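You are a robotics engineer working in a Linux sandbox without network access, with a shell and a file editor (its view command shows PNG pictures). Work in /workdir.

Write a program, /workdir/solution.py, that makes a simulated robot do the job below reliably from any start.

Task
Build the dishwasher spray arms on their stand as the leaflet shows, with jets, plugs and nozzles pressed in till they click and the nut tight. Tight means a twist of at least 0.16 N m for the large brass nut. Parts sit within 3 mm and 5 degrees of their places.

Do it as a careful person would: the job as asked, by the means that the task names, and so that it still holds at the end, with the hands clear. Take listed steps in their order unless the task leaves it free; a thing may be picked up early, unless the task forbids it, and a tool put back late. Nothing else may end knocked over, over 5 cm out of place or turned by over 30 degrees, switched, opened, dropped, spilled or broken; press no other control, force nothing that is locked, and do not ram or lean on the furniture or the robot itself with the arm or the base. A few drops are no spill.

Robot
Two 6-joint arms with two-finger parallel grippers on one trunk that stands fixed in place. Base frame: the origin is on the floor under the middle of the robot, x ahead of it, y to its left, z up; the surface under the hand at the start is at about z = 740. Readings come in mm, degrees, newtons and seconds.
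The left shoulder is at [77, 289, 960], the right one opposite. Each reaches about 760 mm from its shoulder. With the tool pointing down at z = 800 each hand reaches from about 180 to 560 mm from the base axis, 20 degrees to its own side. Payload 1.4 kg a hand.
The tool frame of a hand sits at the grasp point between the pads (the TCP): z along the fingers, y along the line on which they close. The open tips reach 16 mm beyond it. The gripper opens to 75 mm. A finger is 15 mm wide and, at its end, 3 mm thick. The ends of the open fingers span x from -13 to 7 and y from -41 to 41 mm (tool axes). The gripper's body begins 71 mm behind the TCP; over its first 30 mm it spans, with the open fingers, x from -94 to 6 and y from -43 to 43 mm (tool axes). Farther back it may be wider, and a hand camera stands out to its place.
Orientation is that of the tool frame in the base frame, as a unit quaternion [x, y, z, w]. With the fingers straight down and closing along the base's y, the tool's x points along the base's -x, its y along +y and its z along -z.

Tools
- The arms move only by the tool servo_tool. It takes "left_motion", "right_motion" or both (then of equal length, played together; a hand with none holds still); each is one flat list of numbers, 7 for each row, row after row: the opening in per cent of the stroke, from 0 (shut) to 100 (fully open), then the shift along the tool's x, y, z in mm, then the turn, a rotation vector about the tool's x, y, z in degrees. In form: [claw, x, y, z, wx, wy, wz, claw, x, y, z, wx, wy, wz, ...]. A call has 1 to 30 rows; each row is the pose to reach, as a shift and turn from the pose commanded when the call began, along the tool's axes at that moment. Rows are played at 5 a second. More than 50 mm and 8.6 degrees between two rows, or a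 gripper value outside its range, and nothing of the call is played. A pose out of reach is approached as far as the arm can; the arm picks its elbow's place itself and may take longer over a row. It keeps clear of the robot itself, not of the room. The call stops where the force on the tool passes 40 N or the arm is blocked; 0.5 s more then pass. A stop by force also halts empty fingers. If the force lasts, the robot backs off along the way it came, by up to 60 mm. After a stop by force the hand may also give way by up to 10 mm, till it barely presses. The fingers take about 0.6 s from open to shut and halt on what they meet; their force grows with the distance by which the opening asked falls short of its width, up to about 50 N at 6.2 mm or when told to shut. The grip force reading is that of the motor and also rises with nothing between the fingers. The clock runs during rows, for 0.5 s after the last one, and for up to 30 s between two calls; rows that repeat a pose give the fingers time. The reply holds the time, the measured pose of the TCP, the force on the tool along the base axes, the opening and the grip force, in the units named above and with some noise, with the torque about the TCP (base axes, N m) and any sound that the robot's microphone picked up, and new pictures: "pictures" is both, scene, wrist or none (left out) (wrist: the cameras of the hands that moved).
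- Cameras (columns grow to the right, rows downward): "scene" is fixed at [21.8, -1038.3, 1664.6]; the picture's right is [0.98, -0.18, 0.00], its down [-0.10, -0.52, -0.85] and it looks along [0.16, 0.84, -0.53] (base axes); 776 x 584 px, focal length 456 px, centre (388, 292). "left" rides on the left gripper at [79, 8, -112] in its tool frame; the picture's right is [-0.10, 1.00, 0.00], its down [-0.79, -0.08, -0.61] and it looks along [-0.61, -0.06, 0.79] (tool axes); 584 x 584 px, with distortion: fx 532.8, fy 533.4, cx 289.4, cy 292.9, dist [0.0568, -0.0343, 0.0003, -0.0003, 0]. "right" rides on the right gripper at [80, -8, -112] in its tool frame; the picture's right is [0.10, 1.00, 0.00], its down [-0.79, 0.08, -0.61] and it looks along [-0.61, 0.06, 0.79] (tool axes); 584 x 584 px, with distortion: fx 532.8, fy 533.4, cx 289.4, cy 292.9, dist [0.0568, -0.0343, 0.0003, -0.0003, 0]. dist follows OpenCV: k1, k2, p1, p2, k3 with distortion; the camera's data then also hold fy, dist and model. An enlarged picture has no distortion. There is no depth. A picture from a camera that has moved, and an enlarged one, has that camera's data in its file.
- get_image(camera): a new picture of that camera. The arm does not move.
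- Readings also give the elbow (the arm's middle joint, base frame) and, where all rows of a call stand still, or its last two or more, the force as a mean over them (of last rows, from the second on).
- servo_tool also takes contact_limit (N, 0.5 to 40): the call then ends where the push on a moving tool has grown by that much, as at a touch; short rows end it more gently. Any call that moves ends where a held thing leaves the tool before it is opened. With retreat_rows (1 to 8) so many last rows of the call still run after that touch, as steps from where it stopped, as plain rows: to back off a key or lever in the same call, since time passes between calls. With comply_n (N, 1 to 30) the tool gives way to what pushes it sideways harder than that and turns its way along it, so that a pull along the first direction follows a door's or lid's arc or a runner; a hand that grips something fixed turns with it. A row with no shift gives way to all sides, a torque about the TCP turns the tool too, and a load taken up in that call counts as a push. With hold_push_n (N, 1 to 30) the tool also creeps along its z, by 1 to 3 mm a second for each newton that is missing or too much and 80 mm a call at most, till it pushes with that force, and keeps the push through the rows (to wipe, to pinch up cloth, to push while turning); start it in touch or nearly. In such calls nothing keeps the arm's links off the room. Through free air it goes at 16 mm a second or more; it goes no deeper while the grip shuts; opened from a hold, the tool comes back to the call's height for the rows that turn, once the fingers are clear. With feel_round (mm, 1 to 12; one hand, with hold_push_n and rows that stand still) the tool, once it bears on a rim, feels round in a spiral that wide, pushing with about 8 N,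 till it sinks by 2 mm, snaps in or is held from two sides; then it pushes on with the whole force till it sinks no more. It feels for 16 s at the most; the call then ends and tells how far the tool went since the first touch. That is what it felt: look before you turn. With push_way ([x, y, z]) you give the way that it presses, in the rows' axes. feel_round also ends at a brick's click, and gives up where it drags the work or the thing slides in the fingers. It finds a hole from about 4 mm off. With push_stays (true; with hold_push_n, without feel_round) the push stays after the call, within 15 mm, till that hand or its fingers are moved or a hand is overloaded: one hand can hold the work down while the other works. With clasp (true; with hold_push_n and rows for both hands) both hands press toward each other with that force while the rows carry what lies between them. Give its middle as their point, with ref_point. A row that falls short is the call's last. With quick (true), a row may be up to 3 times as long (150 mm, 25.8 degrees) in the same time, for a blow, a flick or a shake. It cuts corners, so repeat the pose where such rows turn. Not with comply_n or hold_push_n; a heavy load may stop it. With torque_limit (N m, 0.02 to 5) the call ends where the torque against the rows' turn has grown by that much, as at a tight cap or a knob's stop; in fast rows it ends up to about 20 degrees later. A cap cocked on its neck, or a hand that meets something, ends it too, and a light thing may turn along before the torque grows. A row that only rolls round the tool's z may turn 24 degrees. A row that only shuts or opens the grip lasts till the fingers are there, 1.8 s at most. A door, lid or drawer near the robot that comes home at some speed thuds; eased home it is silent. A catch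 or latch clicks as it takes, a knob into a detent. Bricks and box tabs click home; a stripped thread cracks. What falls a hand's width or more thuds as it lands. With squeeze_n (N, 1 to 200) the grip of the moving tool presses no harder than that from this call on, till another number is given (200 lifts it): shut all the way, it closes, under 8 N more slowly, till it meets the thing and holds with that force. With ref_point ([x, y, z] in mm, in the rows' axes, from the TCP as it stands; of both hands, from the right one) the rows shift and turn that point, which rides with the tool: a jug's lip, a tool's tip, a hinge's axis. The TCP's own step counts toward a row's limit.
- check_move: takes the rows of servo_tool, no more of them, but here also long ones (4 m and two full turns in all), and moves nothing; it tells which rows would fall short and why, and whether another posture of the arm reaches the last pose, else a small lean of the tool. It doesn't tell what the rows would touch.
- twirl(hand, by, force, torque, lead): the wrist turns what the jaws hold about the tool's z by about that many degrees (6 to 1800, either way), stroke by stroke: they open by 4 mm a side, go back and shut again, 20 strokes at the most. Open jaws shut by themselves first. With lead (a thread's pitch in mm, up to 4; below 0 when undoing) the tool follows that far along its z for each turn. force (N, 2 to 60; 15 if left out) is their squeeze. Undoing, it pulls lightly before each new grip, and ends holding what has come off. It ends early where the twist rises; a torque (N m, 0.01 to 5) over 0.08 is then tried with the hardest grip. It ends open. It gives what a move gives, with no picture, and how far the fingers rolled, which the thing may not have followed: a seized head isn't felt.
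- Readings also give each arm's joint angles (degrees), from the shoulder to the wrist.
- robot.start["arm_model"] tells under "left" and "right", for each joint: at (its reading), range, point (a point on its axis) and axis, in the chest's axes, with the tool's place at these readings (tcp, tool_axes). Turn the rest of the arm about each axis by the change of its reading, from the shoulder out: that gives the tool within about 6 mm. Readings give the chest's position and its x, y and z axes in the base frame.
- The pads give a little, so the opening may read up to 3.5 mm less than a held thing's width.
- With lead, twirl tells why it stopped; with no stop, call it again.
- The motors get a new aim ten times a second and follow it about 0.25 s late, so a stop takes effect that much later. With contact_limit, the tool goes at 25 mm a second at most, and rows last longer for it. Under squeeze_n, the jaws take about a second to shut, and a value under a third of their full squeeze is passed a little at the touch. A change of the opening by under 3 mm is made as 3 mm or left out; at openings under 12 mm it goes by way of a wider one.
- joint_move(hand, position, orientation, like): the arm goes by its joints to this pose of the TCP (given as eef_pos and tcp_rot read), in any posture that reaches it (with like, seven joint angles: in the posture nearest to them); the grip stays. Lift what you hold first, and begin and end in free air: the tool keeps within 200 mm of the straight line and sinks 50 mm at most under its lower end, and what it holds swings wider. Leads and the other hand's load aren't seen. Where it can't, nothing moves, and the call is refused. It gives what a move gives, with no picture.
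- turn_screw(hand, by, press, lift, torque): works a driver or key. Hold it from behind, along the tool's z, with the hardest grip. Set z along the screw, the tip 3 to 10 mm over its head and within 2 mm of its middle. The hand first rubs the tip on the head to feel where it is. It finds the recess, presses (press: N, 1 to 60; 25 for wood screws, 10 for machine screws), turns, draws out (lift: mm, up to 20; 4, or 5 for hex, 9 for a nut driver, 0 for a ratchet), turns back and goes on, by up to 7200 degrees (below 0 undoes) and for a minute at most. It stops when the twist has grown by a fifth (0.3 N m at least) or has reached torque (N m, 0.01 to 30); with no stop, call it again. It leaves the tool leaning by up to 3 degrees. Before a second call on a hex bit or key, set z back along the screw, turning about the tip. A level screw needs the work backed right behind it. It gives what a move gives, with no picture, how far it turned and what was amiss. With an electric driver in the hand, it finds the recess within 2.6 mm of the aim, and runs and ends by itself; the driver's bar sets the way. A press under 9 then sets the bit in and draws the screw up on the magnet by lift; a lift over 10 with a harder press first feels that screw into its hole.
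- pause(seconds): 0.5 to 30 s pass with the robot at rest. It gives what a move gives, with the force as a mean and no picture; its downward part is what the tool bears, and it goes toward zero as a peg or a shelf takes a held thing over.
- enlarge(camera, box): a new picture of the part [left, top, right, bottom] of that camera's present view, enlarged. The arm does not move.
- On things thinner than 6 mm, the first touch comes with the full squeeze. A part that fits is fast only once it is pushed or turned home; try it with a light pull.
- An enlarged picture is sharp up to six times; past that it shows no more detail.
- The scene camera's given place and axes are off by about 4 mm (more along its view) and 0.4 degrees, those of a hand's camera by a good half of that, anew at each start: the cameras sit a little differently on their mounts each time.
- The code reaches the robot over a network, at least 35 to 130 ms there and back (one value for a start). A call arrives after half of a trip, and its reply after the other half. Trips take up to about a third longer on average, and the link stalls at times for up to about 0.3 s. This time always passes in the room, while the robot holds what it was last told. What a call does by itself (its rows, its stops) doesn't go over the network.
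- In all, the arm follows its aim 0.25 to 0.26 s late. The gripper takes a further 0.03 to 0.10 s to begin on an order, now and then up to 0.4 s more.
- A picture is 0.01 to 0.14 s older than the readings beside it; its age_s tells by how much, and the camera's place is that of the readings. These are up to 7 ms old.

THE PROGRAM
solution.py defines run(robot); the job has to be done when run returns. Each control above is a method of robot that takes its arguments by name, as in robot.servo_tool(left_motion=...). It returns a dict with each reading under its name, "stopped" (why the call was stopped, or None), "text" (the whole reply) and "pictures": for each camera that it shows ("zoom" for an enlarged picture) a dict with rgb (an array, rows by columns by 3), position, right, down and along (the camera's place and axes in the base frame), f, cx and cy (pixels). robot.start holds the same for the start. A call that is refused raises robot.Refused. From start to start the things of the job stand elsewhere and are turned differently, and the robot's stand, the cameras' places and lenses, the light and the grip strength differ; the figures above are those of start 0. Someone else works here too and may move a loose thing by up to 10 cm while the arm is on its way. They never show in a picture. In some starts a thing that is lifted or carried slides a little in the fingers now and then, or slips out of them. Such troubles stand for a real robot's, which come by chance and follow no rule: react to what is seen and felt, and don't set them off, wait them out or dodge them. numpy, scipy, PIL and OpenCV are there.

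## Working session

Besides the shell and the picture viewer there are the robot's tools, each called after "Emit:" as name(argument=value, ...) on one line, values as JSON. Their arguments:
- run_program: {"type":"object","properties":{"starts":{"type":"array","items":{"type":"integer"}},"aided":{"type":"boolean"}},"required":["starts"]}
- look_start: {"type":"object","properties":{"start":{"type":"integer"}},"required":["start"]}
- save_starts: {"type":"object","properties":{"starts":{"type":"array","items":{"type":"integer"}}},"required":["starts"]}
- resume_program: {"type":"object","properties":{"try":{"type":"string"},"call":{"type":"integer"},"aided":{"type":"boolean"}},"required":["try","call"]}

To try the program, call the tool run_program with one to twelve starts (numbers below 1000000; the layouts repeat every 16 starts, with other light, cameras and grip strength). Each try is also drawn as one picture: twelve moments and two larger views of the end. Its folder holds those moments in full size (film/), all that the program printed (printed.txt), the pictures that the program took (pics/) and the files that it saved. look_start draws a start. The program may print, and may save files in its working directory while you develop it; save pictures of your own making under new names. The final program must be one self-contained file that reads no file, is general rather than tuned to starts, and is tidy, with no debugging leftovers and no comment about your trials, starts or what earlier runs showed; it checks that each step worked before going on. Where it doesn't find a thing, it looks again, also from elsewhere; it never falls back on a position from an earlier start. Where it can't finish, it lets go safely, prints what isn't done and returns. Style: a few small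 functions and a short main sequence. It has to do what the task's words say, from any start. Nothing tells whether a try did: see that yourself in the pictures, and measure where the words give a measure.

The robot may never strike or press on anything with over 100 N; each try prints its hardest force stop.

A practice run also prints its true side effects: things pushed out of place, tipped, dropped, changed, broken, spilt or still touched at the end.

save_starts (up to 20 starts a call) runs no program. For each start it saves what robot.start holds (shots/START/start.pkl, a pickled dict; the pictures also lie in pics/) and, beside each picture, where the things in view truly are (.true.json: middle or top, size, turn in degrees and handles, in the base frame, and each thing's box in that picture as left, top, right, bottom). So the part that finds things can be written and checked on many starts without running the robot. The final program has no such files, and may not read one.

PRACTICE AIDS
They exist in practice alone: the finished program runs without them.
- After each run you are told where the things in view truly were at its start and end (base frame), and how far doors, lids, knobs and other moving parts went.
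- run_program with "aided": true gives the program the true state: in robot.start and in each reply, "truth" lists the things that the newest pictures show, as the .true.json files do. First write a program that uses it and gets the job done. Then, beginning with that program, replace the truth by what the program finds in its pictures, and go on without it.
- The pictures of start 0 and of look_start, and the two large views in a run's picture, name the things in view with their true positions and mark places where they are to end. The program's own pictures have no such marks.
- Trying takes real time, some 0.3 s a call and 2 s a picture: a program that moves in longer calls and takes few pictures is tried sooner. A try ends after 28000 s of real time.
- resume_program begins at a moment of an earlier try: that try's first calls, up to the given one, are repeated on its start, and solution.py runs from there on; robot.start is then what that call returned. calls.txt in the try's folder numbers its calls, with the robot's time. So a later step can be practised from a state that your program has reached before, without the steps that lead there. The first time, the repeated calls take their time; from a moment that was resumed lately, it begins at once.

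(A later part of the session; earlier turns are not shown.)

View /workdir/v/m.png

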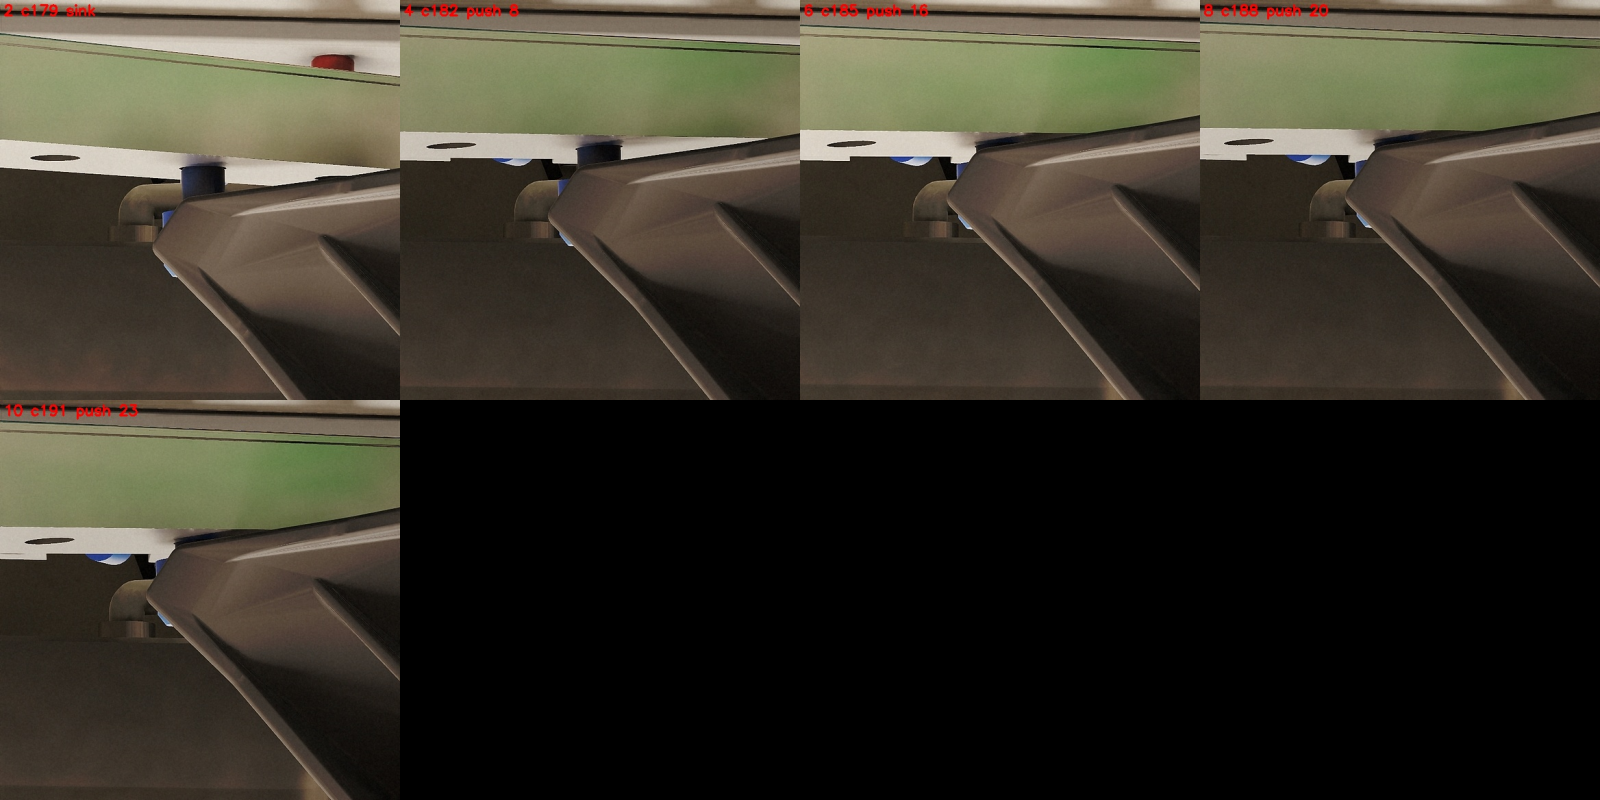

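```bash
cd /workdir; ls; wc -l src/*; cat mk.sh; cat src/a_core.py
```

```text
__pycache__
an16.py
an17.py
an17.txt
cmd.py
dl.py
fits.pkl
kin.py
lg.py
mk.sh
model.pkl
montage.py
old
ov.py
pics
runs
sh.py
shots
solution.py
src
start0
t.py
v
  335 src/a_core.py
  135 src/b_view.py
  210 src/c_fit.py
   95 src/d_world.py
  124 src/e_skill.py
   72 src/x1.py
   53 src/x2.py
   25 src/x3.py
   21 src/x4.py
   38 src/x5.py
   84 src/x6.py
   18 src/x7.py
   76 src/z_dev.py
 1286 total
#!/bin/bash
cd /workdir; cat src/[a-w]_*.py src/z_dev.py $(for x in "$@"; do echo src/$x.py; done) > solution.py; python -m py_compile solution.py
"""Builds the dishwasher spray arms on their stand, in the order of the leaflet.

Lengths are in mm, angles in radians, and poses are 4 x 4 matrices in the base frame.
"""
import itertools

import cv2
import numpy as np
from scipy.spatial.transform import Rotation

DEG = np.pi / 180
UP = np.array([0.0, 0.0, 1.0])
TABLE = 740.0


class Trouble(Exception):
    """A step did not work out."""


# ---------------------------------------------------------------- geometry

def norm(v):
    return np.linalg.norm(v, axis=-1)


def unit(v):
    v = np.asarray(v, float)
    return v / np.maximum(norm(v), 1e-9)[..., None]


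def flat(v):
    return np.array([v[0], v[1], 0.0])


def heading(angle):
    return np.array([np.cos(angle), np.sin(angle), 0.0])


def bearing(v):
    return np.arctan2(v[1], v[0])


def between(a, b):
    return np.arccos(np.clip(unit(a) @ unit(b), -1, 1))


def pose(position=(0, 0, 0), axes=np.eye(3)):
    T = np.eye(4)
    T[:3, :3], T[:3, 3] = axes, position
    return T


def turn(axis, angle):
    T, i, j = np.eye(4), (axis + 1) % 3, (axis + 2) % 3
    T[i, i] = T[j, j] = np.cos(angle)
    T[j, i], T[i, j] = np.sin(angle), -np.sin(angle)
    return T


def twist(v):
    return pose(v[:3], cv2.Rodrigues(np.array(v[3:6], float))[0])


def rotvec(T):
    return Rotation.from_matrix(T[:3, :3]).as_rotvec()


def inverse(T):
    return pose(-T[:3, :3].T @ T[:3, 3], T[:3, :3].T)


def carry(T, points):
    return np.asarray(points, float) @ T[:3, :3].T + T[:3, 3]


def frame(position, z, x=(1, 0.01, 0.02)):
    """The pose with this z axis, and with its x axis as near to x as can be."""
    z = unit(z)
    y = unit(np.cross(z, x))
    return pose(position, np.column_stack([np.cross(y, z), y, z]))


def leaning(azimuth, lean, side=0.0):
    """Tool axes for fingers that point down and lean out toward the azimuth, camera behind."""
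    return turn(2, azimuth) @ turn(0, side) @ turn(1, np.pi - lean)


def placed(axes, point, target):
    """The tool pose with these axes that brings a point of the tool to the target."""
    return pose(target - axes[:3, :3] @ point, axes[:3, :3])


def solve_squares(errors, x, outlier, rounds=5):
    """Least squares that give little weight to errors beyond `outlier`."""
    for _ in range(rounds):
        now = errors(x)
        weights = (1 + (now / outlier) ** 2) ** -0.5
        J = np.array([errors(x + nudge) - now for nudge in np.eye(len(x)) * 1e-4]).T / 1e-4
        x = x - np.linalg.lstsq(J * weights[:, None], now * weights, rcond=None)[0]
    errors(x)
    return x


# ---------------------------------------------------------------- the arms

JOINT_AXES = (2, 1, 1, 1, 2, 0)
LINKS = (pose((20, 0, 0)), pose((0, 0, 264)), pose((245, 0, 60)), pose((74, 0, 0)), pose(),
         pose((166.3, 0, -44)) @ turn(1, np.pi / 2))
LIMITS = np.array([[-110, -60, -50, -82, -80, -113], [110, 100, 76, 82, 80, 113]]) * DEG
STIFFNESS = np.array([80, 80, 80, 10, 10, 10]) * 1000.0     # N mm per radian
SAG = np.array([0, 0.1, 0, 0.39, 0.42, 0.09]) * DEG / 100   # unread bending for each mm of the hand's lever
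PLAY = np.array([0.195, 0.085, 0.035, 0.14, 0.19, 0.09]) * DEG
TIP = np.array([7.0, 0.0, 13.7])                            # corner of the shut fingertips
STROKE = 75.0


def links(base, q):
    """The frames of the six joints and of the tool."""
    frames = [pose(base)]
    for axis, angle, link in zip(JOINT_AXES, q, LINKS):
        frames.append(frames[-1] @ turn(axis, angle) @ link)
    return frames


def joints_for(base, T):
    """The joint angles that give this tool pose; None where it is too far away."""
    wrist = carry(T, (-44, 0, -166.3)) - base
    yaw = bearing(wrist)
    R = turn(2, -yaw) @ T
    side, pitch = np.arcsin(np.clip(R[1, 2], -1, 1)), np.arctan2(-R[2, 2], R[0, 2])
    rest = (turn(1, pitch) @ turn(2, side)).T @ R
    r, z = norm(wrist[:2]) - 20 - 74 * np.cos(pitch), wrist[2] + 74 * np.sin(pitch)
    upper, fore = 264, np.hypot(245, 60)
    cosine = (r * r + z * z - upper ** 2 - fore ** 2) / (2 * upper * fore)
    if abs(cosine) > 1:
        return None
    bend = np.arccos(cosine)
    shoulder = np.arctan2(r, z) - np.arctan2(fore * np.sin(bend), upper + fore * cosine)
    elbow = bend - np.arctan2(245, 60)
    return np.array([yaw, shoulder, elbow, pitch - shoulder - elbow, side, np.arctan2(rest[2, 1], rest[1, 1])])


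def camera_pose(picture):
    return frame(picture["position"], picture["along"], picture["right"])


class Hand:
    """One arm, steered joint by joint, so that the joints' friction can be made up for."""

    def __init__(self, robot, name):
        self.robot, self.name, self.side = robot, name, 1 if name == "left" else -1
        model = robot.start["arm_model"][name]
        chest = np.array(robot.start["chest position"]) * UP
        self.origin = self.base = flat(model["point"][0]) + chest.round(-1)
        axes = np.array(model["tool_axes"])
        tool = frame(np.array(model["tcp"]) + self.base * UP, axes[2], axes[0])
        self.given_mount = inverse(tool) @ camera_pose(robot.start["pictures"][name])
        self.mount, self.lens = self.given_mount, robot.start["pictures"][name]
        self.offsets = np.zeros(6)          # true joint angles less their readings
        self.slack = np.zeros(6)            # where each joint lies in its play, from -1 to 1
        self.friction = np.ones((2, 6))     # learnt factors on the dead bands, backward and forward
        self.gap, self.squeeze, self.sounds, self.load = STROKE, 200, "", None
        self.read = None
        self.take(robot.start)
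        self.aim = self.read.copy()

    def take(self, reply):
        a = np.array(reply[self.name + "_joint angles"]) * DEG
        q = np.array([-self.side * a[0], a[1], a[3] - np.pi / 2, a[4],
                      self.side * (a[5] - np.pi / 2), -self.side * a[6]])
        miss = reply[self.name + "_eef_pos"] - links(self.origin, q)[-1][:3, 3]
        J = self.jacobian(q)[:3]
        read = q + J.T @ np.linalg.solve(J @ J.T + 5000 * np.eye(3), miss)
        if self.read is not None:
            self.slack = np.clip(self.slack - (read - self.read) / PLAY, -1, 1)
        self.read, self.opening, self.reply = read, reply[self.name + "_opening"], reply

    def bend(self, read, slack):
        """What the hand's weight and the gears' play add to the joints' readings."""
        levers = -self.jacobian(read, (-35, 0, -105))[2]
        loaded = np.tanh(levers / 23) * (0, 0, 0, 0.8, 0.8, 0.8)
        return SAG * levers + PLAY * (loaded + (1 - abs(loaded)) * slack)

    @property
    def q(self):
        return self.read + self.offsets + self.bend(self.read, self.slack)

    def pose(self, q=None):
        return links(self.base, self.q if q is None else q)[-1]

    def where(self, point):
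        return carry(self.pose(), point)

    def jacobian(self, q, point=(0, 0, 0)):
        frames = np.array(links(self.base, q))
        axes = frames[np.arange(6), :3, JOINT_AXES]
        return np.vstack([np.cross(axes, carry(frames[6], point) - frames[:6, :3, 3]).T, axes.T])

    def solve(self, T, margin=0.0):
        q = joints_for(self.base, T)
        if q is not None and np.all(q >= LIMITS[0] + margin) and np.all(q <= LIMITS[1] - margin):
            return q
        return None

    def band(self, q, ways):
        """How far the aim has to lead each joint before it moves the given way."""
        reach = norm((links(self.base, q)[3][:3, 3] - self.base)[:2])
        width = np.array([0.33, 0.25 + 0.0036 * reach, 0.95, 1.2, 1.0, 0.75]) * DEG
        return ways * width * np.where(ways > 0, self.friction[1], self.friction[0])

    def play(self, aims, pace=44):
        """Sends the motors along these aims (as joint readings)."""
        poses = [self.pose(self.aim)]
        for start, end in zip([self.aim] + list(aims), aims):
            step = inverse(poses[-1]) @ self.pose(end)
            count = int(max(norm(step[:3, 3]) / pace, norm(rotvec(step)) / (7.8 * DEG))) + 1
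            poses += [self.pose(start + (end - start) * (i + 1) / count) for i in range(count)]
        for first in range(0, len(poses) - 1, 30):
            rows = []
            for T in poses[first + 1:first + 31]:
                step = inverse(poses[first]) @ T
                rows += [self.gap / STROKE * 100, *step[:3, 3], *rotvec(step) / DEG]
            reply = self.robot.servo_tool(**{self.name + "_motion": [float(x) for x in rows]}, squeeze_n=self.squeeze)
            self.take(reply)
            self.sounds += str(reply.get("sound", ""))
            if reply["stopped"]:
                self.aim = self.read.copy()
                raise Trouble(f"the {self.name} arm was stopped: {reply['stopped']}")
        self.aim = np.array(aims[-1])

    def follow(self, path, lead=0.9):
        """Moves along a list of true joint angles, with the aim led by the friction."""
        before, slack, ways, aims = self.q, self.slack, np.zeros(6), []
        for start, end in zip([before] + list(path), path):
            ways = np.where(abs(end - start) > 0.06 * DEG, np.sign(end - start), ways)
            slack = np.clip(slack - (end - start) / (0.2 * DEG), -1, 1)
            aims.append(end - self.offsets - self.bend(end - self.offsets, slack) + lead * self.band(end, ways))
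        self.play(aims + aims[-1:])
        self.slack = np.where(np.ptp([before, *path], axis=0) > 1.5 * DEG, slack, self.slack)
        if len(path) > 2:
            lag = (self.aim - self.read) / (self.band(self.q, ways) + 1e-9)
            for j in np.nonzero((ways * (path[-1] - path[max(-5, -len(path))]) > 1.5 * DEG) & (abs(lag - 1) < 0.6))[0]:
                self.friction[int(ways[j] > 0), j] *= 1 + 0.15 * (lag[j] - 1)

    def sweep(self, goal, start=None, pace=40):
        """A path that is straight in the joints and eases out at its end."""
        start = self.q if start is None else start
        speeds = self.jacobian((start + goal) / 2) @ (goal - start)
        count = int(max(norm(speeds[:3]) / pace, norm(speeds[3:]) / (7 * DEG))) + 1
        shares = [*np.arange(1, count) / count, 1 - 0.4 / count, 1 - 0.1 / count, 1]
        return [start + (goal - start) * share for share in shares]

    def line(self, T, start=None, pace=12):
        """A path on which the tool goes straight to this pose; None if it cannot."""
        begin = self.pose(start)
        step, spin = T[:3, 3] - begin[:3, 3], rotvec(inverse(begin) @ T)
        count = int(max(norm(step) / pace, norm(spin) / (5 * DEG))) + 2
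        path = [self.solve(pose(step * share) @ begin @ twist([0, 0, 0, *spin * share]), -3 * DEG)
                for share in np.arange(1, count + 1) / count]
        return None if any(q is None for q in path) else path

    def slide(self, shift, pace=12):
        path = self.line(pose(shift) @ self.pose(), pace=pace)
        if path is None:
            raise Trouble("out of reach")
        self.follow(path)

    def grip(self, gap, squeeze=None, rows=5):
        self.gap, self.squeeze = min(gap, STROKE), squeeze or self.squeeze
        self.play([self.read.copy()] * rows)

    def arc(self, point):
        """The way in which a point of the tool sinks when only the shoulder turns."""
        return unit(self.jacobian(self.q, point)[:3, 1])

    def settle(self, T, point, within=0.5, free=None, slack=2.0, angle=1.5 * DEG, tries=10):
        """Creeps till a point of the tool is where T puts it, moving as few joints as will do.

        Along the direction `free` the point may be off by `slack`. Gives the distance that is left.
        """
        weights = np.diag([1.0] * 3 + [0.6 * within / angle] * 3)
        if free is not None:
            weights[:3, :3] -= (1 - 0.7 * within / slack) * np.outer(free, free)
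        choices = np.array(list(itertools.product((0, 1), repeat=6))[1:])
        pushing = np.zeros(6)
        for attempt in range(tries + 1):
            now = self.pose()
            miss = weights @ np.r_[carry(T, point) - carry(now, point), rotvec(T @ inverse(now))]
            if max(norm(miss[:3]), 0.6 * norm(miss[3:])) < within or attempt == tries:
                return norm(miss[:3])
            J = weights @ self.jacobian(self.q, point)
            masked = J * choices[:, None, :]
            steps = np.linalg.pinv(masked) @ miss * choices
            scatter = (norm(J.T) * np.where(pushing, 0.07, 0.12) * DEG) ** 2
            step = steps[np.argmin(norm(miss - steps @ J.T) ** 2 + choices @ scatter)]
            ways, before = np.sign(step), self.read
            step += self.bend(before, self.slack) - self.bend(before, np.where(ways, -ways, self.slack))
            fresh = before + 0.8 * (step + self.band(self.q, ways))
            onward = self.aim + ways * np.maximum(0.8 * abs(step), 0.09 * DEG)
            lead = np.where(ways == pushing, onward, fresh) - before
            resting = np.clip(self.aim - before, *(self.band(self.q, np.full(6, s * 0.4)) for s in (-1, 1)))
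            bound = abs(step) + 1.7 * abs(self.band(self.q, ways))
            self.play([before + np.where(ways == 0, resting, np.clip(lead, -bound, bound))])
            pushing = ways

    def sink(self, point, depth):
        """Lowers a point of the tool by the shoulder alone, with a force of a few newtons at most."""
        start, lever = self.read, -self.jacobian(self.q, point)[2, 1]
        shoulder = np.eye(6)[1]
        lead = self.band(self.q, shoulder)
        self.play([start + lead * 0.8] + [start + lead + shoulder * depth / lever * s for s in (0.4, 0.7, 1, 1)])

    def push(self, point, force, travel=1.0, rows=4):
        """Presses with this force at a point of the tool, which may move on by `travel`."""
        J = self.jacobian(self.q, point)
        step = np.linalg.solve(J, np.r_[unit(force), 0, 0, 0])
        lead = self.band(self.q, np.clip(step / (0.03 * DEG), -1, 1)) * 0.7 + step * travel
        goal = self.read + lead + J[:3].T @ force / STIFFNESS
        self.play([self.aim + (goal - self.aim) * min(1, (i + 1) / rows) for i in range(rows + 1)])

    def picture(self, box=None):
        if box is None:
            return View(self, self.robot.get_image(camera=self.name)["pictures"][self.name])
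        return View(self, self.robot.enlarge(camera=self.name, box=[int(x) for x in box])["pictures"]["zoom"])

    def close_up(self, points):
        """An enlarged picture that shows these points."""
        local = carry(inverse(self.pose() @ self.mount), points)
        pixels = local[:, :2] / np.maximum(local[:, 2:], 1) * self.lens["f"] + (self.lens["cx"], self.lens["cy"])
        size = self.lens["rgb"].shape[0]
        half = np.clip(np.ptp(pixels, axis=0).max() / 2, size / 11, size / 2 - 1)
        middle = np.clip((pixels.min(0) + pixels.max(0)) / 2, half, size - half)
        return self.picture([*(middle - half), *(middle + half)])
```

```bash
cd /workdir; cat src/b_view.py src/c_fit.py
```

```text
# ---------------------------------------------------------------- pictures

FINGER = np.array([(x, y, z) for x, z, thick in ((7, 12, 3.5), (-3, 12, 3.5), (7, -15, 9), (-30, -15, 9))
                   for y in (0, thick)])
FINGER_ROOT = np.array([(x, y, z) for x, z, thick in ((7, -15, 9), (-30, -15, 9), (7, -60, 27), (-75, -60, 27))
                        for y in (0, thick)])
PALM = np.array([(x, y, z) for x in (8, -94) for y in (-90, 90) for z in (-62, -75)])


class View:
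    """A picture of a hand's camera, without distortion, and the pose that it was taken from."""

    def __init__(self, hand, picture):
        self.hand, self.opening = hand, hand.opening
        self.rgb = np.ascontiguousarray(picture["rgb"])
        self.focal = np.array([picture["f"], picture.get("fy", picture["f"])])
        self.centre = np.array([picture["cx"], picture["cy"]]) - 0.5
        if "dist" in picture:
            K = np.vstack([np.column_stack([np.diag(self.focal), self.centre]), UP])
            maps = cv2.initUndistortRectifyMap(K, np.array(picture["dist"], float), None, K, self.rgb.shape[1::-1], 5)
            self.rgb = cv2.remap(self.rgb, *maps, cv2.INTER_LINEAR, borderMode=cv2.BORDER_REPLICATE)
        self.smooth = cv2.GaussianBlur(np.float32(self.rgb), (0, 0), 0.8)
        read = joints_for(hand.origin, camera_pose(picture) @ inverse(hand.given_mount))
        hand.read = hand.read if read is None else read
        self.read = hand.read + hand.bend(hand.read, hand.slack)
        self.locate()
        self.free = np.ones(self.rgb.shape[:2], np.uint8)
        for part, side in itertools.product((FINGER, FINGER_ROOT, PALM), (-1, 1)):
            self.fill(self.free, carry(self.tool, (part + (0, self.opening / 2, 0)) * (1, side, 1)), 0)

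    def locate(self):
        self.tool = self.hand.pose(self.read + self.hand.offsets)
        self.camera = self.tool @ self.hand.mount
        self.eye = self.camera[:3, 3]

    def pixels(self, points):
        local = (points - self.eye) @ self.camera[:3, :3]
        return local[..., :2] / np.maximum(local[..., 2:], 1) * self.focal + self.centre

    def rays(self, pixels):
        xy = (np.asarray(pixels, float) - self.centre) / self.focal
        return unit(np.concatenate([xy, np.ones_like(xy[..., :1])], -1) @ self.camera[:3, :3].T)

    def on_plane(self, pixels, height, normal=UP):
        rays = self.rays(pixels)
        return self.eye + rays * ((height - self.eye @ normal) / (rays @ normal))[..., None]

    def scale(self, point):
        """Pixels to the millimetre at this point."""
        return self.focal[0] / max((point - self.eye) @ self.camera[:3, 2], 1)

    def fill(self, image, points, value):
        hull = cv2.convexHull((np.clip(self.pixels(points), -9000, 9000) * 8).astype(np.int32))
        cv2.fillConvexPoly(image, hull, value, shift=3)

    def shows(self, points):
        return sample(self.free, self.pixels(points), cv2.INTER_NEAREST) > 0


def sample(image, pixels, mode=cv2.INTER_LINEAR):
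    """The image's values at an array of pixel positions; zero outside the image."""
    shape = pixels.shape[:-1]
    grid = np.float32(pixels).reshape(-1, shape[-1] if shape else 1, 2)
    return cv2.remap(image, grid, None, mode).reshape(shape + image.shape[2:])


# ---------------------------------------------------------------- calibration

def fingertips(views):
    """Where the two open fingertips show, from pictures with different backgrounds."""
    grey = np.median([view.rgb.mean(2) for view in views], axis=0).astype(np.float32)
    view, steps, tips = views[0], np.arange(-30, 30, 0.25), []
    corners = np.array([TIP + (0, side * (view.opening / 2 + 0.9), 0) for side in (-1, 1)])
    for guess in view.pixels(carry(view.tool, corners)):
        window = sample(grey, guess + np.dstack(np.meshgrid(steps, steps)))
        dark = window < (np.median(window[:60]) + np.percentile(window[-30:], 10)) / 2
        labels = cv2.connectedComponents(dark.astype(np.uint8))[1]
        rows, columns = np.nonzero(labels == np.bincount(labels[-1], dark[-1]).argmax())
        tips.append(guess + (steps[columns[rows < rows.min() + 12]].mean(), steps[rows.min()]))
    return corners, (np.array(tips) - view.centre) / view.focal


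def shared_features(views):
    """For pairs of pictures, the pixels at which they show the same spots of one flat thing."""
    sift, pairs = cv2.SIFT_create(1200), []
    found = [sift.detectAndCompute(view.rgb, cv2.erode(view.free, np.ones((15, 15)))) for view in views]
    for i, j in itertools.combinations(range(len(views)), 2):
        if min(len(found[i][0]), len(found[j][0])) < 30:
            continue
        matches = [a for a, b in cv2.BFMatcher().knnMatch(found[i][1], found[j][1], 2) if a.distance < 0.75 * b.distance]
        if len(matches) >= 25:
            a = np.array([found[i][0][m.queryIdx].pt for m in matches]) - 0.25
            b = np.array([found[j][0][m.trainIdx].pt for m in matches]) - 0.25
            good = np.nonzero(cv2.findHomography(a, b, cv2.RANSAC, 1.2)[1].ravel())[0]
            if len(good) >= 25:
                good = good[::len(good) // 25]
                pairs.append((views[i], a[good], views[j], b[good]))
    return pairs


def calibrate(hands, views):
    """Fits the joints' offsets and the cameras' mounts to pictures of the leaflet.

    Gives the leaflet's plane (distance, normal) and the spots that were seen on it.
    """
    tips = [fingertips([view for view in views if view.hand is hand]) for hand in hands]
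    pairs = shared_features(views)
    if any(sum(hand in (a.hand, b.hand) for a, _, b, _ in pairs) < 4 for hand in hands):
        raise Trouble("the leaflet was not seen well enough")
    spread = np.r_[np.array([0.3, 0.3, 0.45, 2.8, 1.3, 2.3]) * DEG, 1.3, 1.8, 2.8, np.array([0.17, 0.12, 0.1]) * DEG, 1, 2, 1]
    middles = [joints_for(hand.origin, pose((430, 220 * hand.side, 800)) @ leaning(0, 0)) for hand in hands]

    def plane(x):
        normal = (turn(2, x[1] * 0.1) @ turn(1, 0.5 + x[0] * 0.1))[:3, 0]
        return normal @ (760, 100, 850) + x[2] * 50, normal

    def errors(x):
        out = [x[3:]]
        for hand, values, q, (corners, seen) in zip(hands, x[3:].reshape(-1, 15) * spread, middles, tips):
            hand.offsets, hand.mount = values[:6], hand.given_mount @ twist(values[6:12])
            drift = hand.pose(q + hand.offsets + hand.bend(q, 0)) - hand.pose(q)
            hand.base = hand.origin - drift[:3, 3] + (1, 0, 1) + values[12:]
            local = carry(inverse(hand.mount), corners)
            out.append((local[:, :2] / local[:, 2:] - seen).ravel() * 800)
        for view in views:
            view.locate()
        weight = np.sqrt(2.5 / len(pairs))
        return np.concatenate(out + [weight * (b.pixels(a.on_plane(at_a, *plane(x))) - at_b).ravel()
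                                     for a, at_a, b, at_b in pairs])

    x = solve_squares(errors, np.zeros(3 + 15 * len(hands)), 10)
    pairs = [(a, at_a, b, at_b) for a, at_a, b, at_b in pairs
             if np.median(norm(b.pixels(a.on_plane(at_a, *plane(x))) - at_b)) < 12]
    x = solve_squares(errors, x, 2)
    return plane(x), np.vstack([a.on_plane(at_a, *plane(x)) for a, at_a, _, _ in pairs])
# ---------------------------------------------------------------- things in pictures

def circle(radius, height, x=0.0, count=36):
    angles = np.arange(count) * 2 * np.pi / count
    return np.column_stack([x + radius * np.cos(angles), radius * np.sin(angles), np.full(count, float(height))])


def turned(*profile):
    return np.vstack([circle(radius, height) for radius, height in profile])


def block(x, y, low, high, middle=0.0):
    return np.array(list(itertools.product((-x, x), (middle - y, middle + y), (low, high))), float)


class Shape:
    """A thing's looks: convex bodies, of which the first `coloured` have its colour, and rims.

    A rim is a loop of points, whether it faces up or down, and "hole" if it is darker inside.
    """

    def __init__(self, name, colour, bodies, rims=(), coloured=9, width=None, holes=()):
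        self.name, self.colour, self.bodies, self.rims, self.holes = name, colour, bodies, list(rims), holes
        self.coloured = coloured if colour else 0
        self.cloud = np.vstack(bodies)
        self.radius = norm(self.cloud[:, :2]).max()
        self.bottom, self.top = self.cloud[:, 2].min(), self.cloud[:, 2].max()
        self.width = width or 2 * self.radius


COLOURS = {"blue": (218, 26, 0.16), "red": (4, 13, 0.28), "yellow": (53, 13, 0.45), "orange": (27, 17, 0.55),
           "brass": (43, 15, 0.45), "green": (128, 38, 0.12), "teal": (180, 40, 0.10)}


def tint(rgb, colour):
    """How well pixels match a colour (hue, its tolerance, least saturation), from 0 to 1."""
    hue, tolerance, least = COLOURS[colour]
    hsv = cv2.cvtColor(np.float32(rgb) + 2, cv2.COLOR_RGB2HSV)
    off = abs((hsv[..., 0] - hue + 180) % 360 - 180)
    saturation = hsv[..., 1] * hsv[..., 2] / (hsv[..., 2] + 8)
    return np.clip(0.5 + np.minimum((saturation / least - 1) * 2, (1 - off / tolerance) * 2), 0, 1)


def edge_points(view, shape, T):
    """Points (in the thing's frame) of the edges that should show, their outward normals, and their kinds."""
    hulls = [body[cv2.convexHull(np.float32(view.pixels(carry(T, body))), returnPoints=False).ravel()]
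             for body in shape.bodies]
    eye, scale = carry(inverse(T), view.eye), view.scale(T[:3, 3])
    loops = [(hull, 0, "outline" if i < shape.coloured else "any") for i, hull in enumerate(hulls)]
    loops += [rim for rim in shape.rims if rim[1] * unit(eye - rim[0].mean(0))[2] > 0.12]
    points, normals, kinds = [], [], []
    for loop, facing, kind in loops:
        loop = np.vstack([loop, loop[:1]])
        corners = view.pixels(carry(T, loop))
        sides = np.diff(corners, axis=0)
        way = np.r_[0, np.cumsum(norm(sides))]
        stops = np.linspace(0, way[-1], int(np.clip(way[-1] / max(scale, 3), 10, 90)), endpoint=False) + 1e-3
        spots = np.column_stack([np.interp(stops, way, c) for c in loop.T])
        pixels = view.pixels(carry(T, spots))
        outward = unit(sides[np.searchsorted(way, stops) - 1] @ [[0, -1], [1, 0]])
        outward *= np.sign(np.sum(outward * (pixels - pixels.mean(0))))
        seen = np.ones(len(spots), bool)
        for hull, body in zip(hulls, shape.bodies):
            above = (body[:, 2].min() + body[:, 2].max()) / 2 - loop[:, 2].mean()
            if facing * above > 0 if facing else above > -12:
                polygon = np.float32(view.pixels(carry(T, hull)))
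                seen &= [cv2.pointPolygonTest(polygon, tuple(p), False) < 0 for p in pixels + outward * (1 + 0.2 * scale)]
        points.append(spots[seen])
        normals.append(outward[seen])
        kinds += [kind] * seen.sum()
    return np.vstack(points), np.vstack(normals), np.array(kinds)


def find_edges(view, pixels, normals, kinds, colour, reach):
    """How far off along its normal each edge really is, and how clear it is (nan where it is hidden)."""
    step = max(reach / 12, 0.5)
    offsets = np.arange(-15, 16) * step
    grid = pixels[:, None] + normals[:, None] * offsets[:, None]
    along = normals[:, None, ::-1] * (1, -1) * max(step, 1)
    strip = np.mean([sample(view.smooth, grid + along * k) for k in (-2, -1, 0, 1, 2)], axis=0)
    free = sample(view.free, grid, cv2.INTER_NEAREST) > 0
    slope = (strip[:, 4:] + strip[:, 3:-1] - strip[:, 1:-3] - strip[:, :-4]) / 2
    strength = norm(slope)
    gate = np.where((kinds == "hole")[:, None], slope.sum(2) > 0, 1.0)
    if colour:
        match = np.pad(tint(strip, colour), ((0, 0), (2, 2)), "edge")
        gate = np.where((kinds == "outline")[:, None], np.clip(match[:, :-8] - match[:, 8:], 0, 1), gate)
    peak = (strength[:, 1:-1] >= strength[:, :-2]) & (strength[:, 1:-1] > strength[:, 2:])
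    clear = (gate * strength / (strength + 25))[:, 1:-1] * peak * (free[:, :-6] & free[:, 6:])
    index = np.argmax(clear * np.exp(-0.7 * (offsets[3:-3] / reach) ** 2), axis=1)
    rows = np.arange(len(index))
    a, b, c = (strength[rows, index + k] for k in range(3))
    shift = offsets[3:-3][index] + step * np.clip(0.5 * (c - a) / np.maximum(2 * b - a - c, 1e-6), -0.5, 0.5)
    return shift, np.where(free[:, 12] & free[:, 18], clear[rows, index], np.nan)


def fit(views, shape, T, prior, reaches=(3, 2, 1, 0.6, 0.4)):
    """Moves a pose till the thing's edges lie on those of the pictures.

    `prior` gives further errors for a pose. Returns the pose and the share of the edges that were found.
    """
    score = 0
    for reach in reaches:
        found = []
        for view in views:
            points, normals, kinds = edge_points(view, shape, T)
            pixels, scale = view.pixels(carry(T, points)), view.scale(T[:3, 3])
            shift, clear = find_edges(view, pixels, normals, kinds, shape.colour, max(reach * scale, 2))
            use = clear > 0.15
            noise = np.hypot(0.2 * reach * scale, 0.5)
            found.append((view, points[use], normals[use] / noise, (pixels + normals * shift[:, None])[use],
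                          clear[use], np.isfinite(clear).sum()))

        def misses(T):
            return np.concatenate([np.sum((view.pixels(carry(T, points)) - pixels) * normals, 1)
                                   for view, points, normals, pixels, _, _ in found])

        clear = np.concatenate([f[4] for f in found])
        if len(clear) < 8:
            return T, 0.0
        for robust in (0.2, 1, 1):
            weights = np.sqrt(clear / (1 + robust * misses(T) ** 2))
            errors = np.array([np.r_[misses(S) * weights, prior(S)] for S in [T] + [T @ nudge for nudge in NUDGES]])
            J = (errors[1:] - errors[0]).T / 1e-3
            T = T @ twist(-np.linalg.solve(J.T @ J + np.diag([0.01] * 3 + [1] * 3), J.T @ errors[0]))
        score = np.sum(np.minimum(clear * 2.5, 1) * np.exp(-0.25 * misses(T) ** 2)) / max(sum(f[5] for f in found), 25)
    return T, score


def near(T0, shift, tilt, axes=np.eye(3)):
    """A prior that keeps a pose near T0, with these spreads (mm, degrees) along the given axes."""
    def errors(T):
        R = T[:3, :3] @ T0[:3, :3].T
        spin = np.array([R[2, 1] - R[1, 2], R[0, 2] - R[2, 0], R[1, 0] - R[0, 1]]) / 2
        return np.r_[(T[:3, 3] - T0[:3, 3]) @ axes / shift, spin @ axes / DEG / tilt]
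    return errors


def silhouette(view, shape, T):
    image = np.zeros(view.free.shape, np.uint8)
    for body in shape.bodies[:shape.coloured]:
        view.fill(image, carry(T, body), 1)
    return image


def recognise(view, shape, point):
    """The pose of a coloured part that lies about here, whichever way up, and how well it fits."""
    window = np.zeros(view.free.shape, np.uint8)
    cv2.circle(window, tuple(int(c) for c in view.pixels(point)), int(view.scale(point) * (shape.radius + 14)), 1, -1)
    mask = (tint(view.smooth, shape.colour) > 0.5) & (view.free * window > 0)
    if mask.sum() < 20:
        return pose(point), 0
    middle = view.on_plane(np.argwhere(mask).mean(0)[::-1], point[2])

    def overlap(T):
        inside = silhouette(view, shape, T) * view.free > 0
        return np.sum(inside & mask) / np.sum(inside | mask)

    guesses = [pose(middle) @ turn(2, yaw * DEG) @ turn(1, tilt * DEG) @ pose(-UP * (shape.top + shape.bottom) / 4)
               for tilt, yaws in ((0, [0]), (180, [0]), (90, range(0, 360, 30)), (60, range(0, 360, 30))) for yaw in yaws]
    fits = [fit([view], shape, T, near(T, (5, 5, 4), (15, 15, 15))) for T in sorted(guesses, key=overlap)[-7:]]
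    return max(((T, score * overlap(T) ** 0.5) for T, score in fits), key=lambda found: found[1])


NUDGES = [twist(v) for v in np.eye(6) * 1e-3]


def push_fit(name, colour, head, stem, length, mark):
    bodies = [turned((head, -6), (head, 4), (head - 1.5, 6)),
              turned((stem, -6), (stem, -4.7 - length), (stem - 1, -6 - length))]
    return Shape(name, colour, bodies, [mark, (circle(head, -6), -1, "any"), (circle(stem - 1, -6 - length), -1, "any")])


def sleeve(name, colour, radius, half, bore):
    body = turned((radius - 0.5, -half), (radius, 0.5 - half), (radius, half - 0.5), (radius - 0.5, half))
    return Shape(name, colour, [body], [(circle(r, way * (half - drop)), way, "any")
                                        for r, drop in ((bore, 1), (radius, 0.5)) for way in (-1, 1)])


def spray_arm(name, colour, length, width, half, hub, holes):
    """Holes are (place along the bar, radius, the part that belongs there)."""
    holes = [(way * x, radius, part) for x, radius, part in holes for way in (-1, 1)]
    face = half - 4
    rims = [(circle(radius, face, x), 1, "hole") for x, radius, _ in holes]
    rims += [(circle(hub, half), 1, "any"), (circle(9, half), 1, "hole"),
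             (block(length / 2, width / 2, face, face)[[0, 2, 6, 4]], 1, "any")]
    bodies = [block(length / 2, width / 2, -half, face), turned((hub, -half), (hub, half))]
    return Shape(name, colour, bodies, rims, 1, 2 * hub, [(np.array([x, 0, face]), part) for x, _, part in holes])


def board(name, bars):
    """Bars are (place across the board, length, the holes' radius, the holes' places)."""
    rims = [(circle(radius, 20, x) + (0, y, 0), 1, "hole") for y, _, radius, places in bars for x in places]
    return Shape(name, None, [block(100, 95, 0, 8)] + [block(length / 2, 12, 8, 20, y) for y, length, _, _ in bars], rims)


JET = push_fit("blue jet", "blue", 7.88, 4.04, 9, (circle(3, 6.2), 1, "hole"))
PLUG = push_fit("red plug", "red", 10.92, 6, 9, (circle(9.5, 6), 1, "any"))
NOZZLE = push_fit("yellow nozzle", "yellow", 6.9, 3.05, 8, (circle(1.8, 6.2), 1, "hole"))
SPACER = sleeve("orange spacer", "orange", 14, 15, 7.5)
RING = sleeve("white ring", None, 18, 5, 7.5)
NUT = Shape("brass nut", "brass", [turned((16, -4.5), (16, 7.5))],
            [(circle(5.5, 7.5), 1, "hole"), (circle(16, 7.5), 1, "any")])
STAND = Shape("stand", "teal", [turned((77.7, 0), (77.7, 12), (75.7, 14)), turned((20, 20), (20, 40)),
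                                turned((6.7, 40), (6.7, 127), (4.7, 130)), turned((3.8, 130), (3.8, 144), (3, 145))],
              [(circle(20, 40), 1, "any"), (circle(26, 14.5), 1, "any")], 1)
WASH_ARM = spray_arm("steel wash arm", None, 300, 34, 11, 20, [(42, 4.4, JET), (74, 4.4, JET), (106, 4.4, JET), (136, 6.3, PLUG)])
RINSE_ARM = spray_arm("green rinse arm", "green", 270, 22, 8, 16, [(60, 3.5, NOZZLE), (120, 3.5, NOZZLE)])
JET_BOARD = board("jet board", [(-55, 80, 6.5, (-25, 25)), (5, 122, 4.7, (-45, 0, 45)), (65, 122, 4.7, (-45, 0, 45))])
NOZZLE_BOARD = board("nozzle board", [(65, 166, 3.8, (-67.5, -22.5, 22.5, 67.5))])
```

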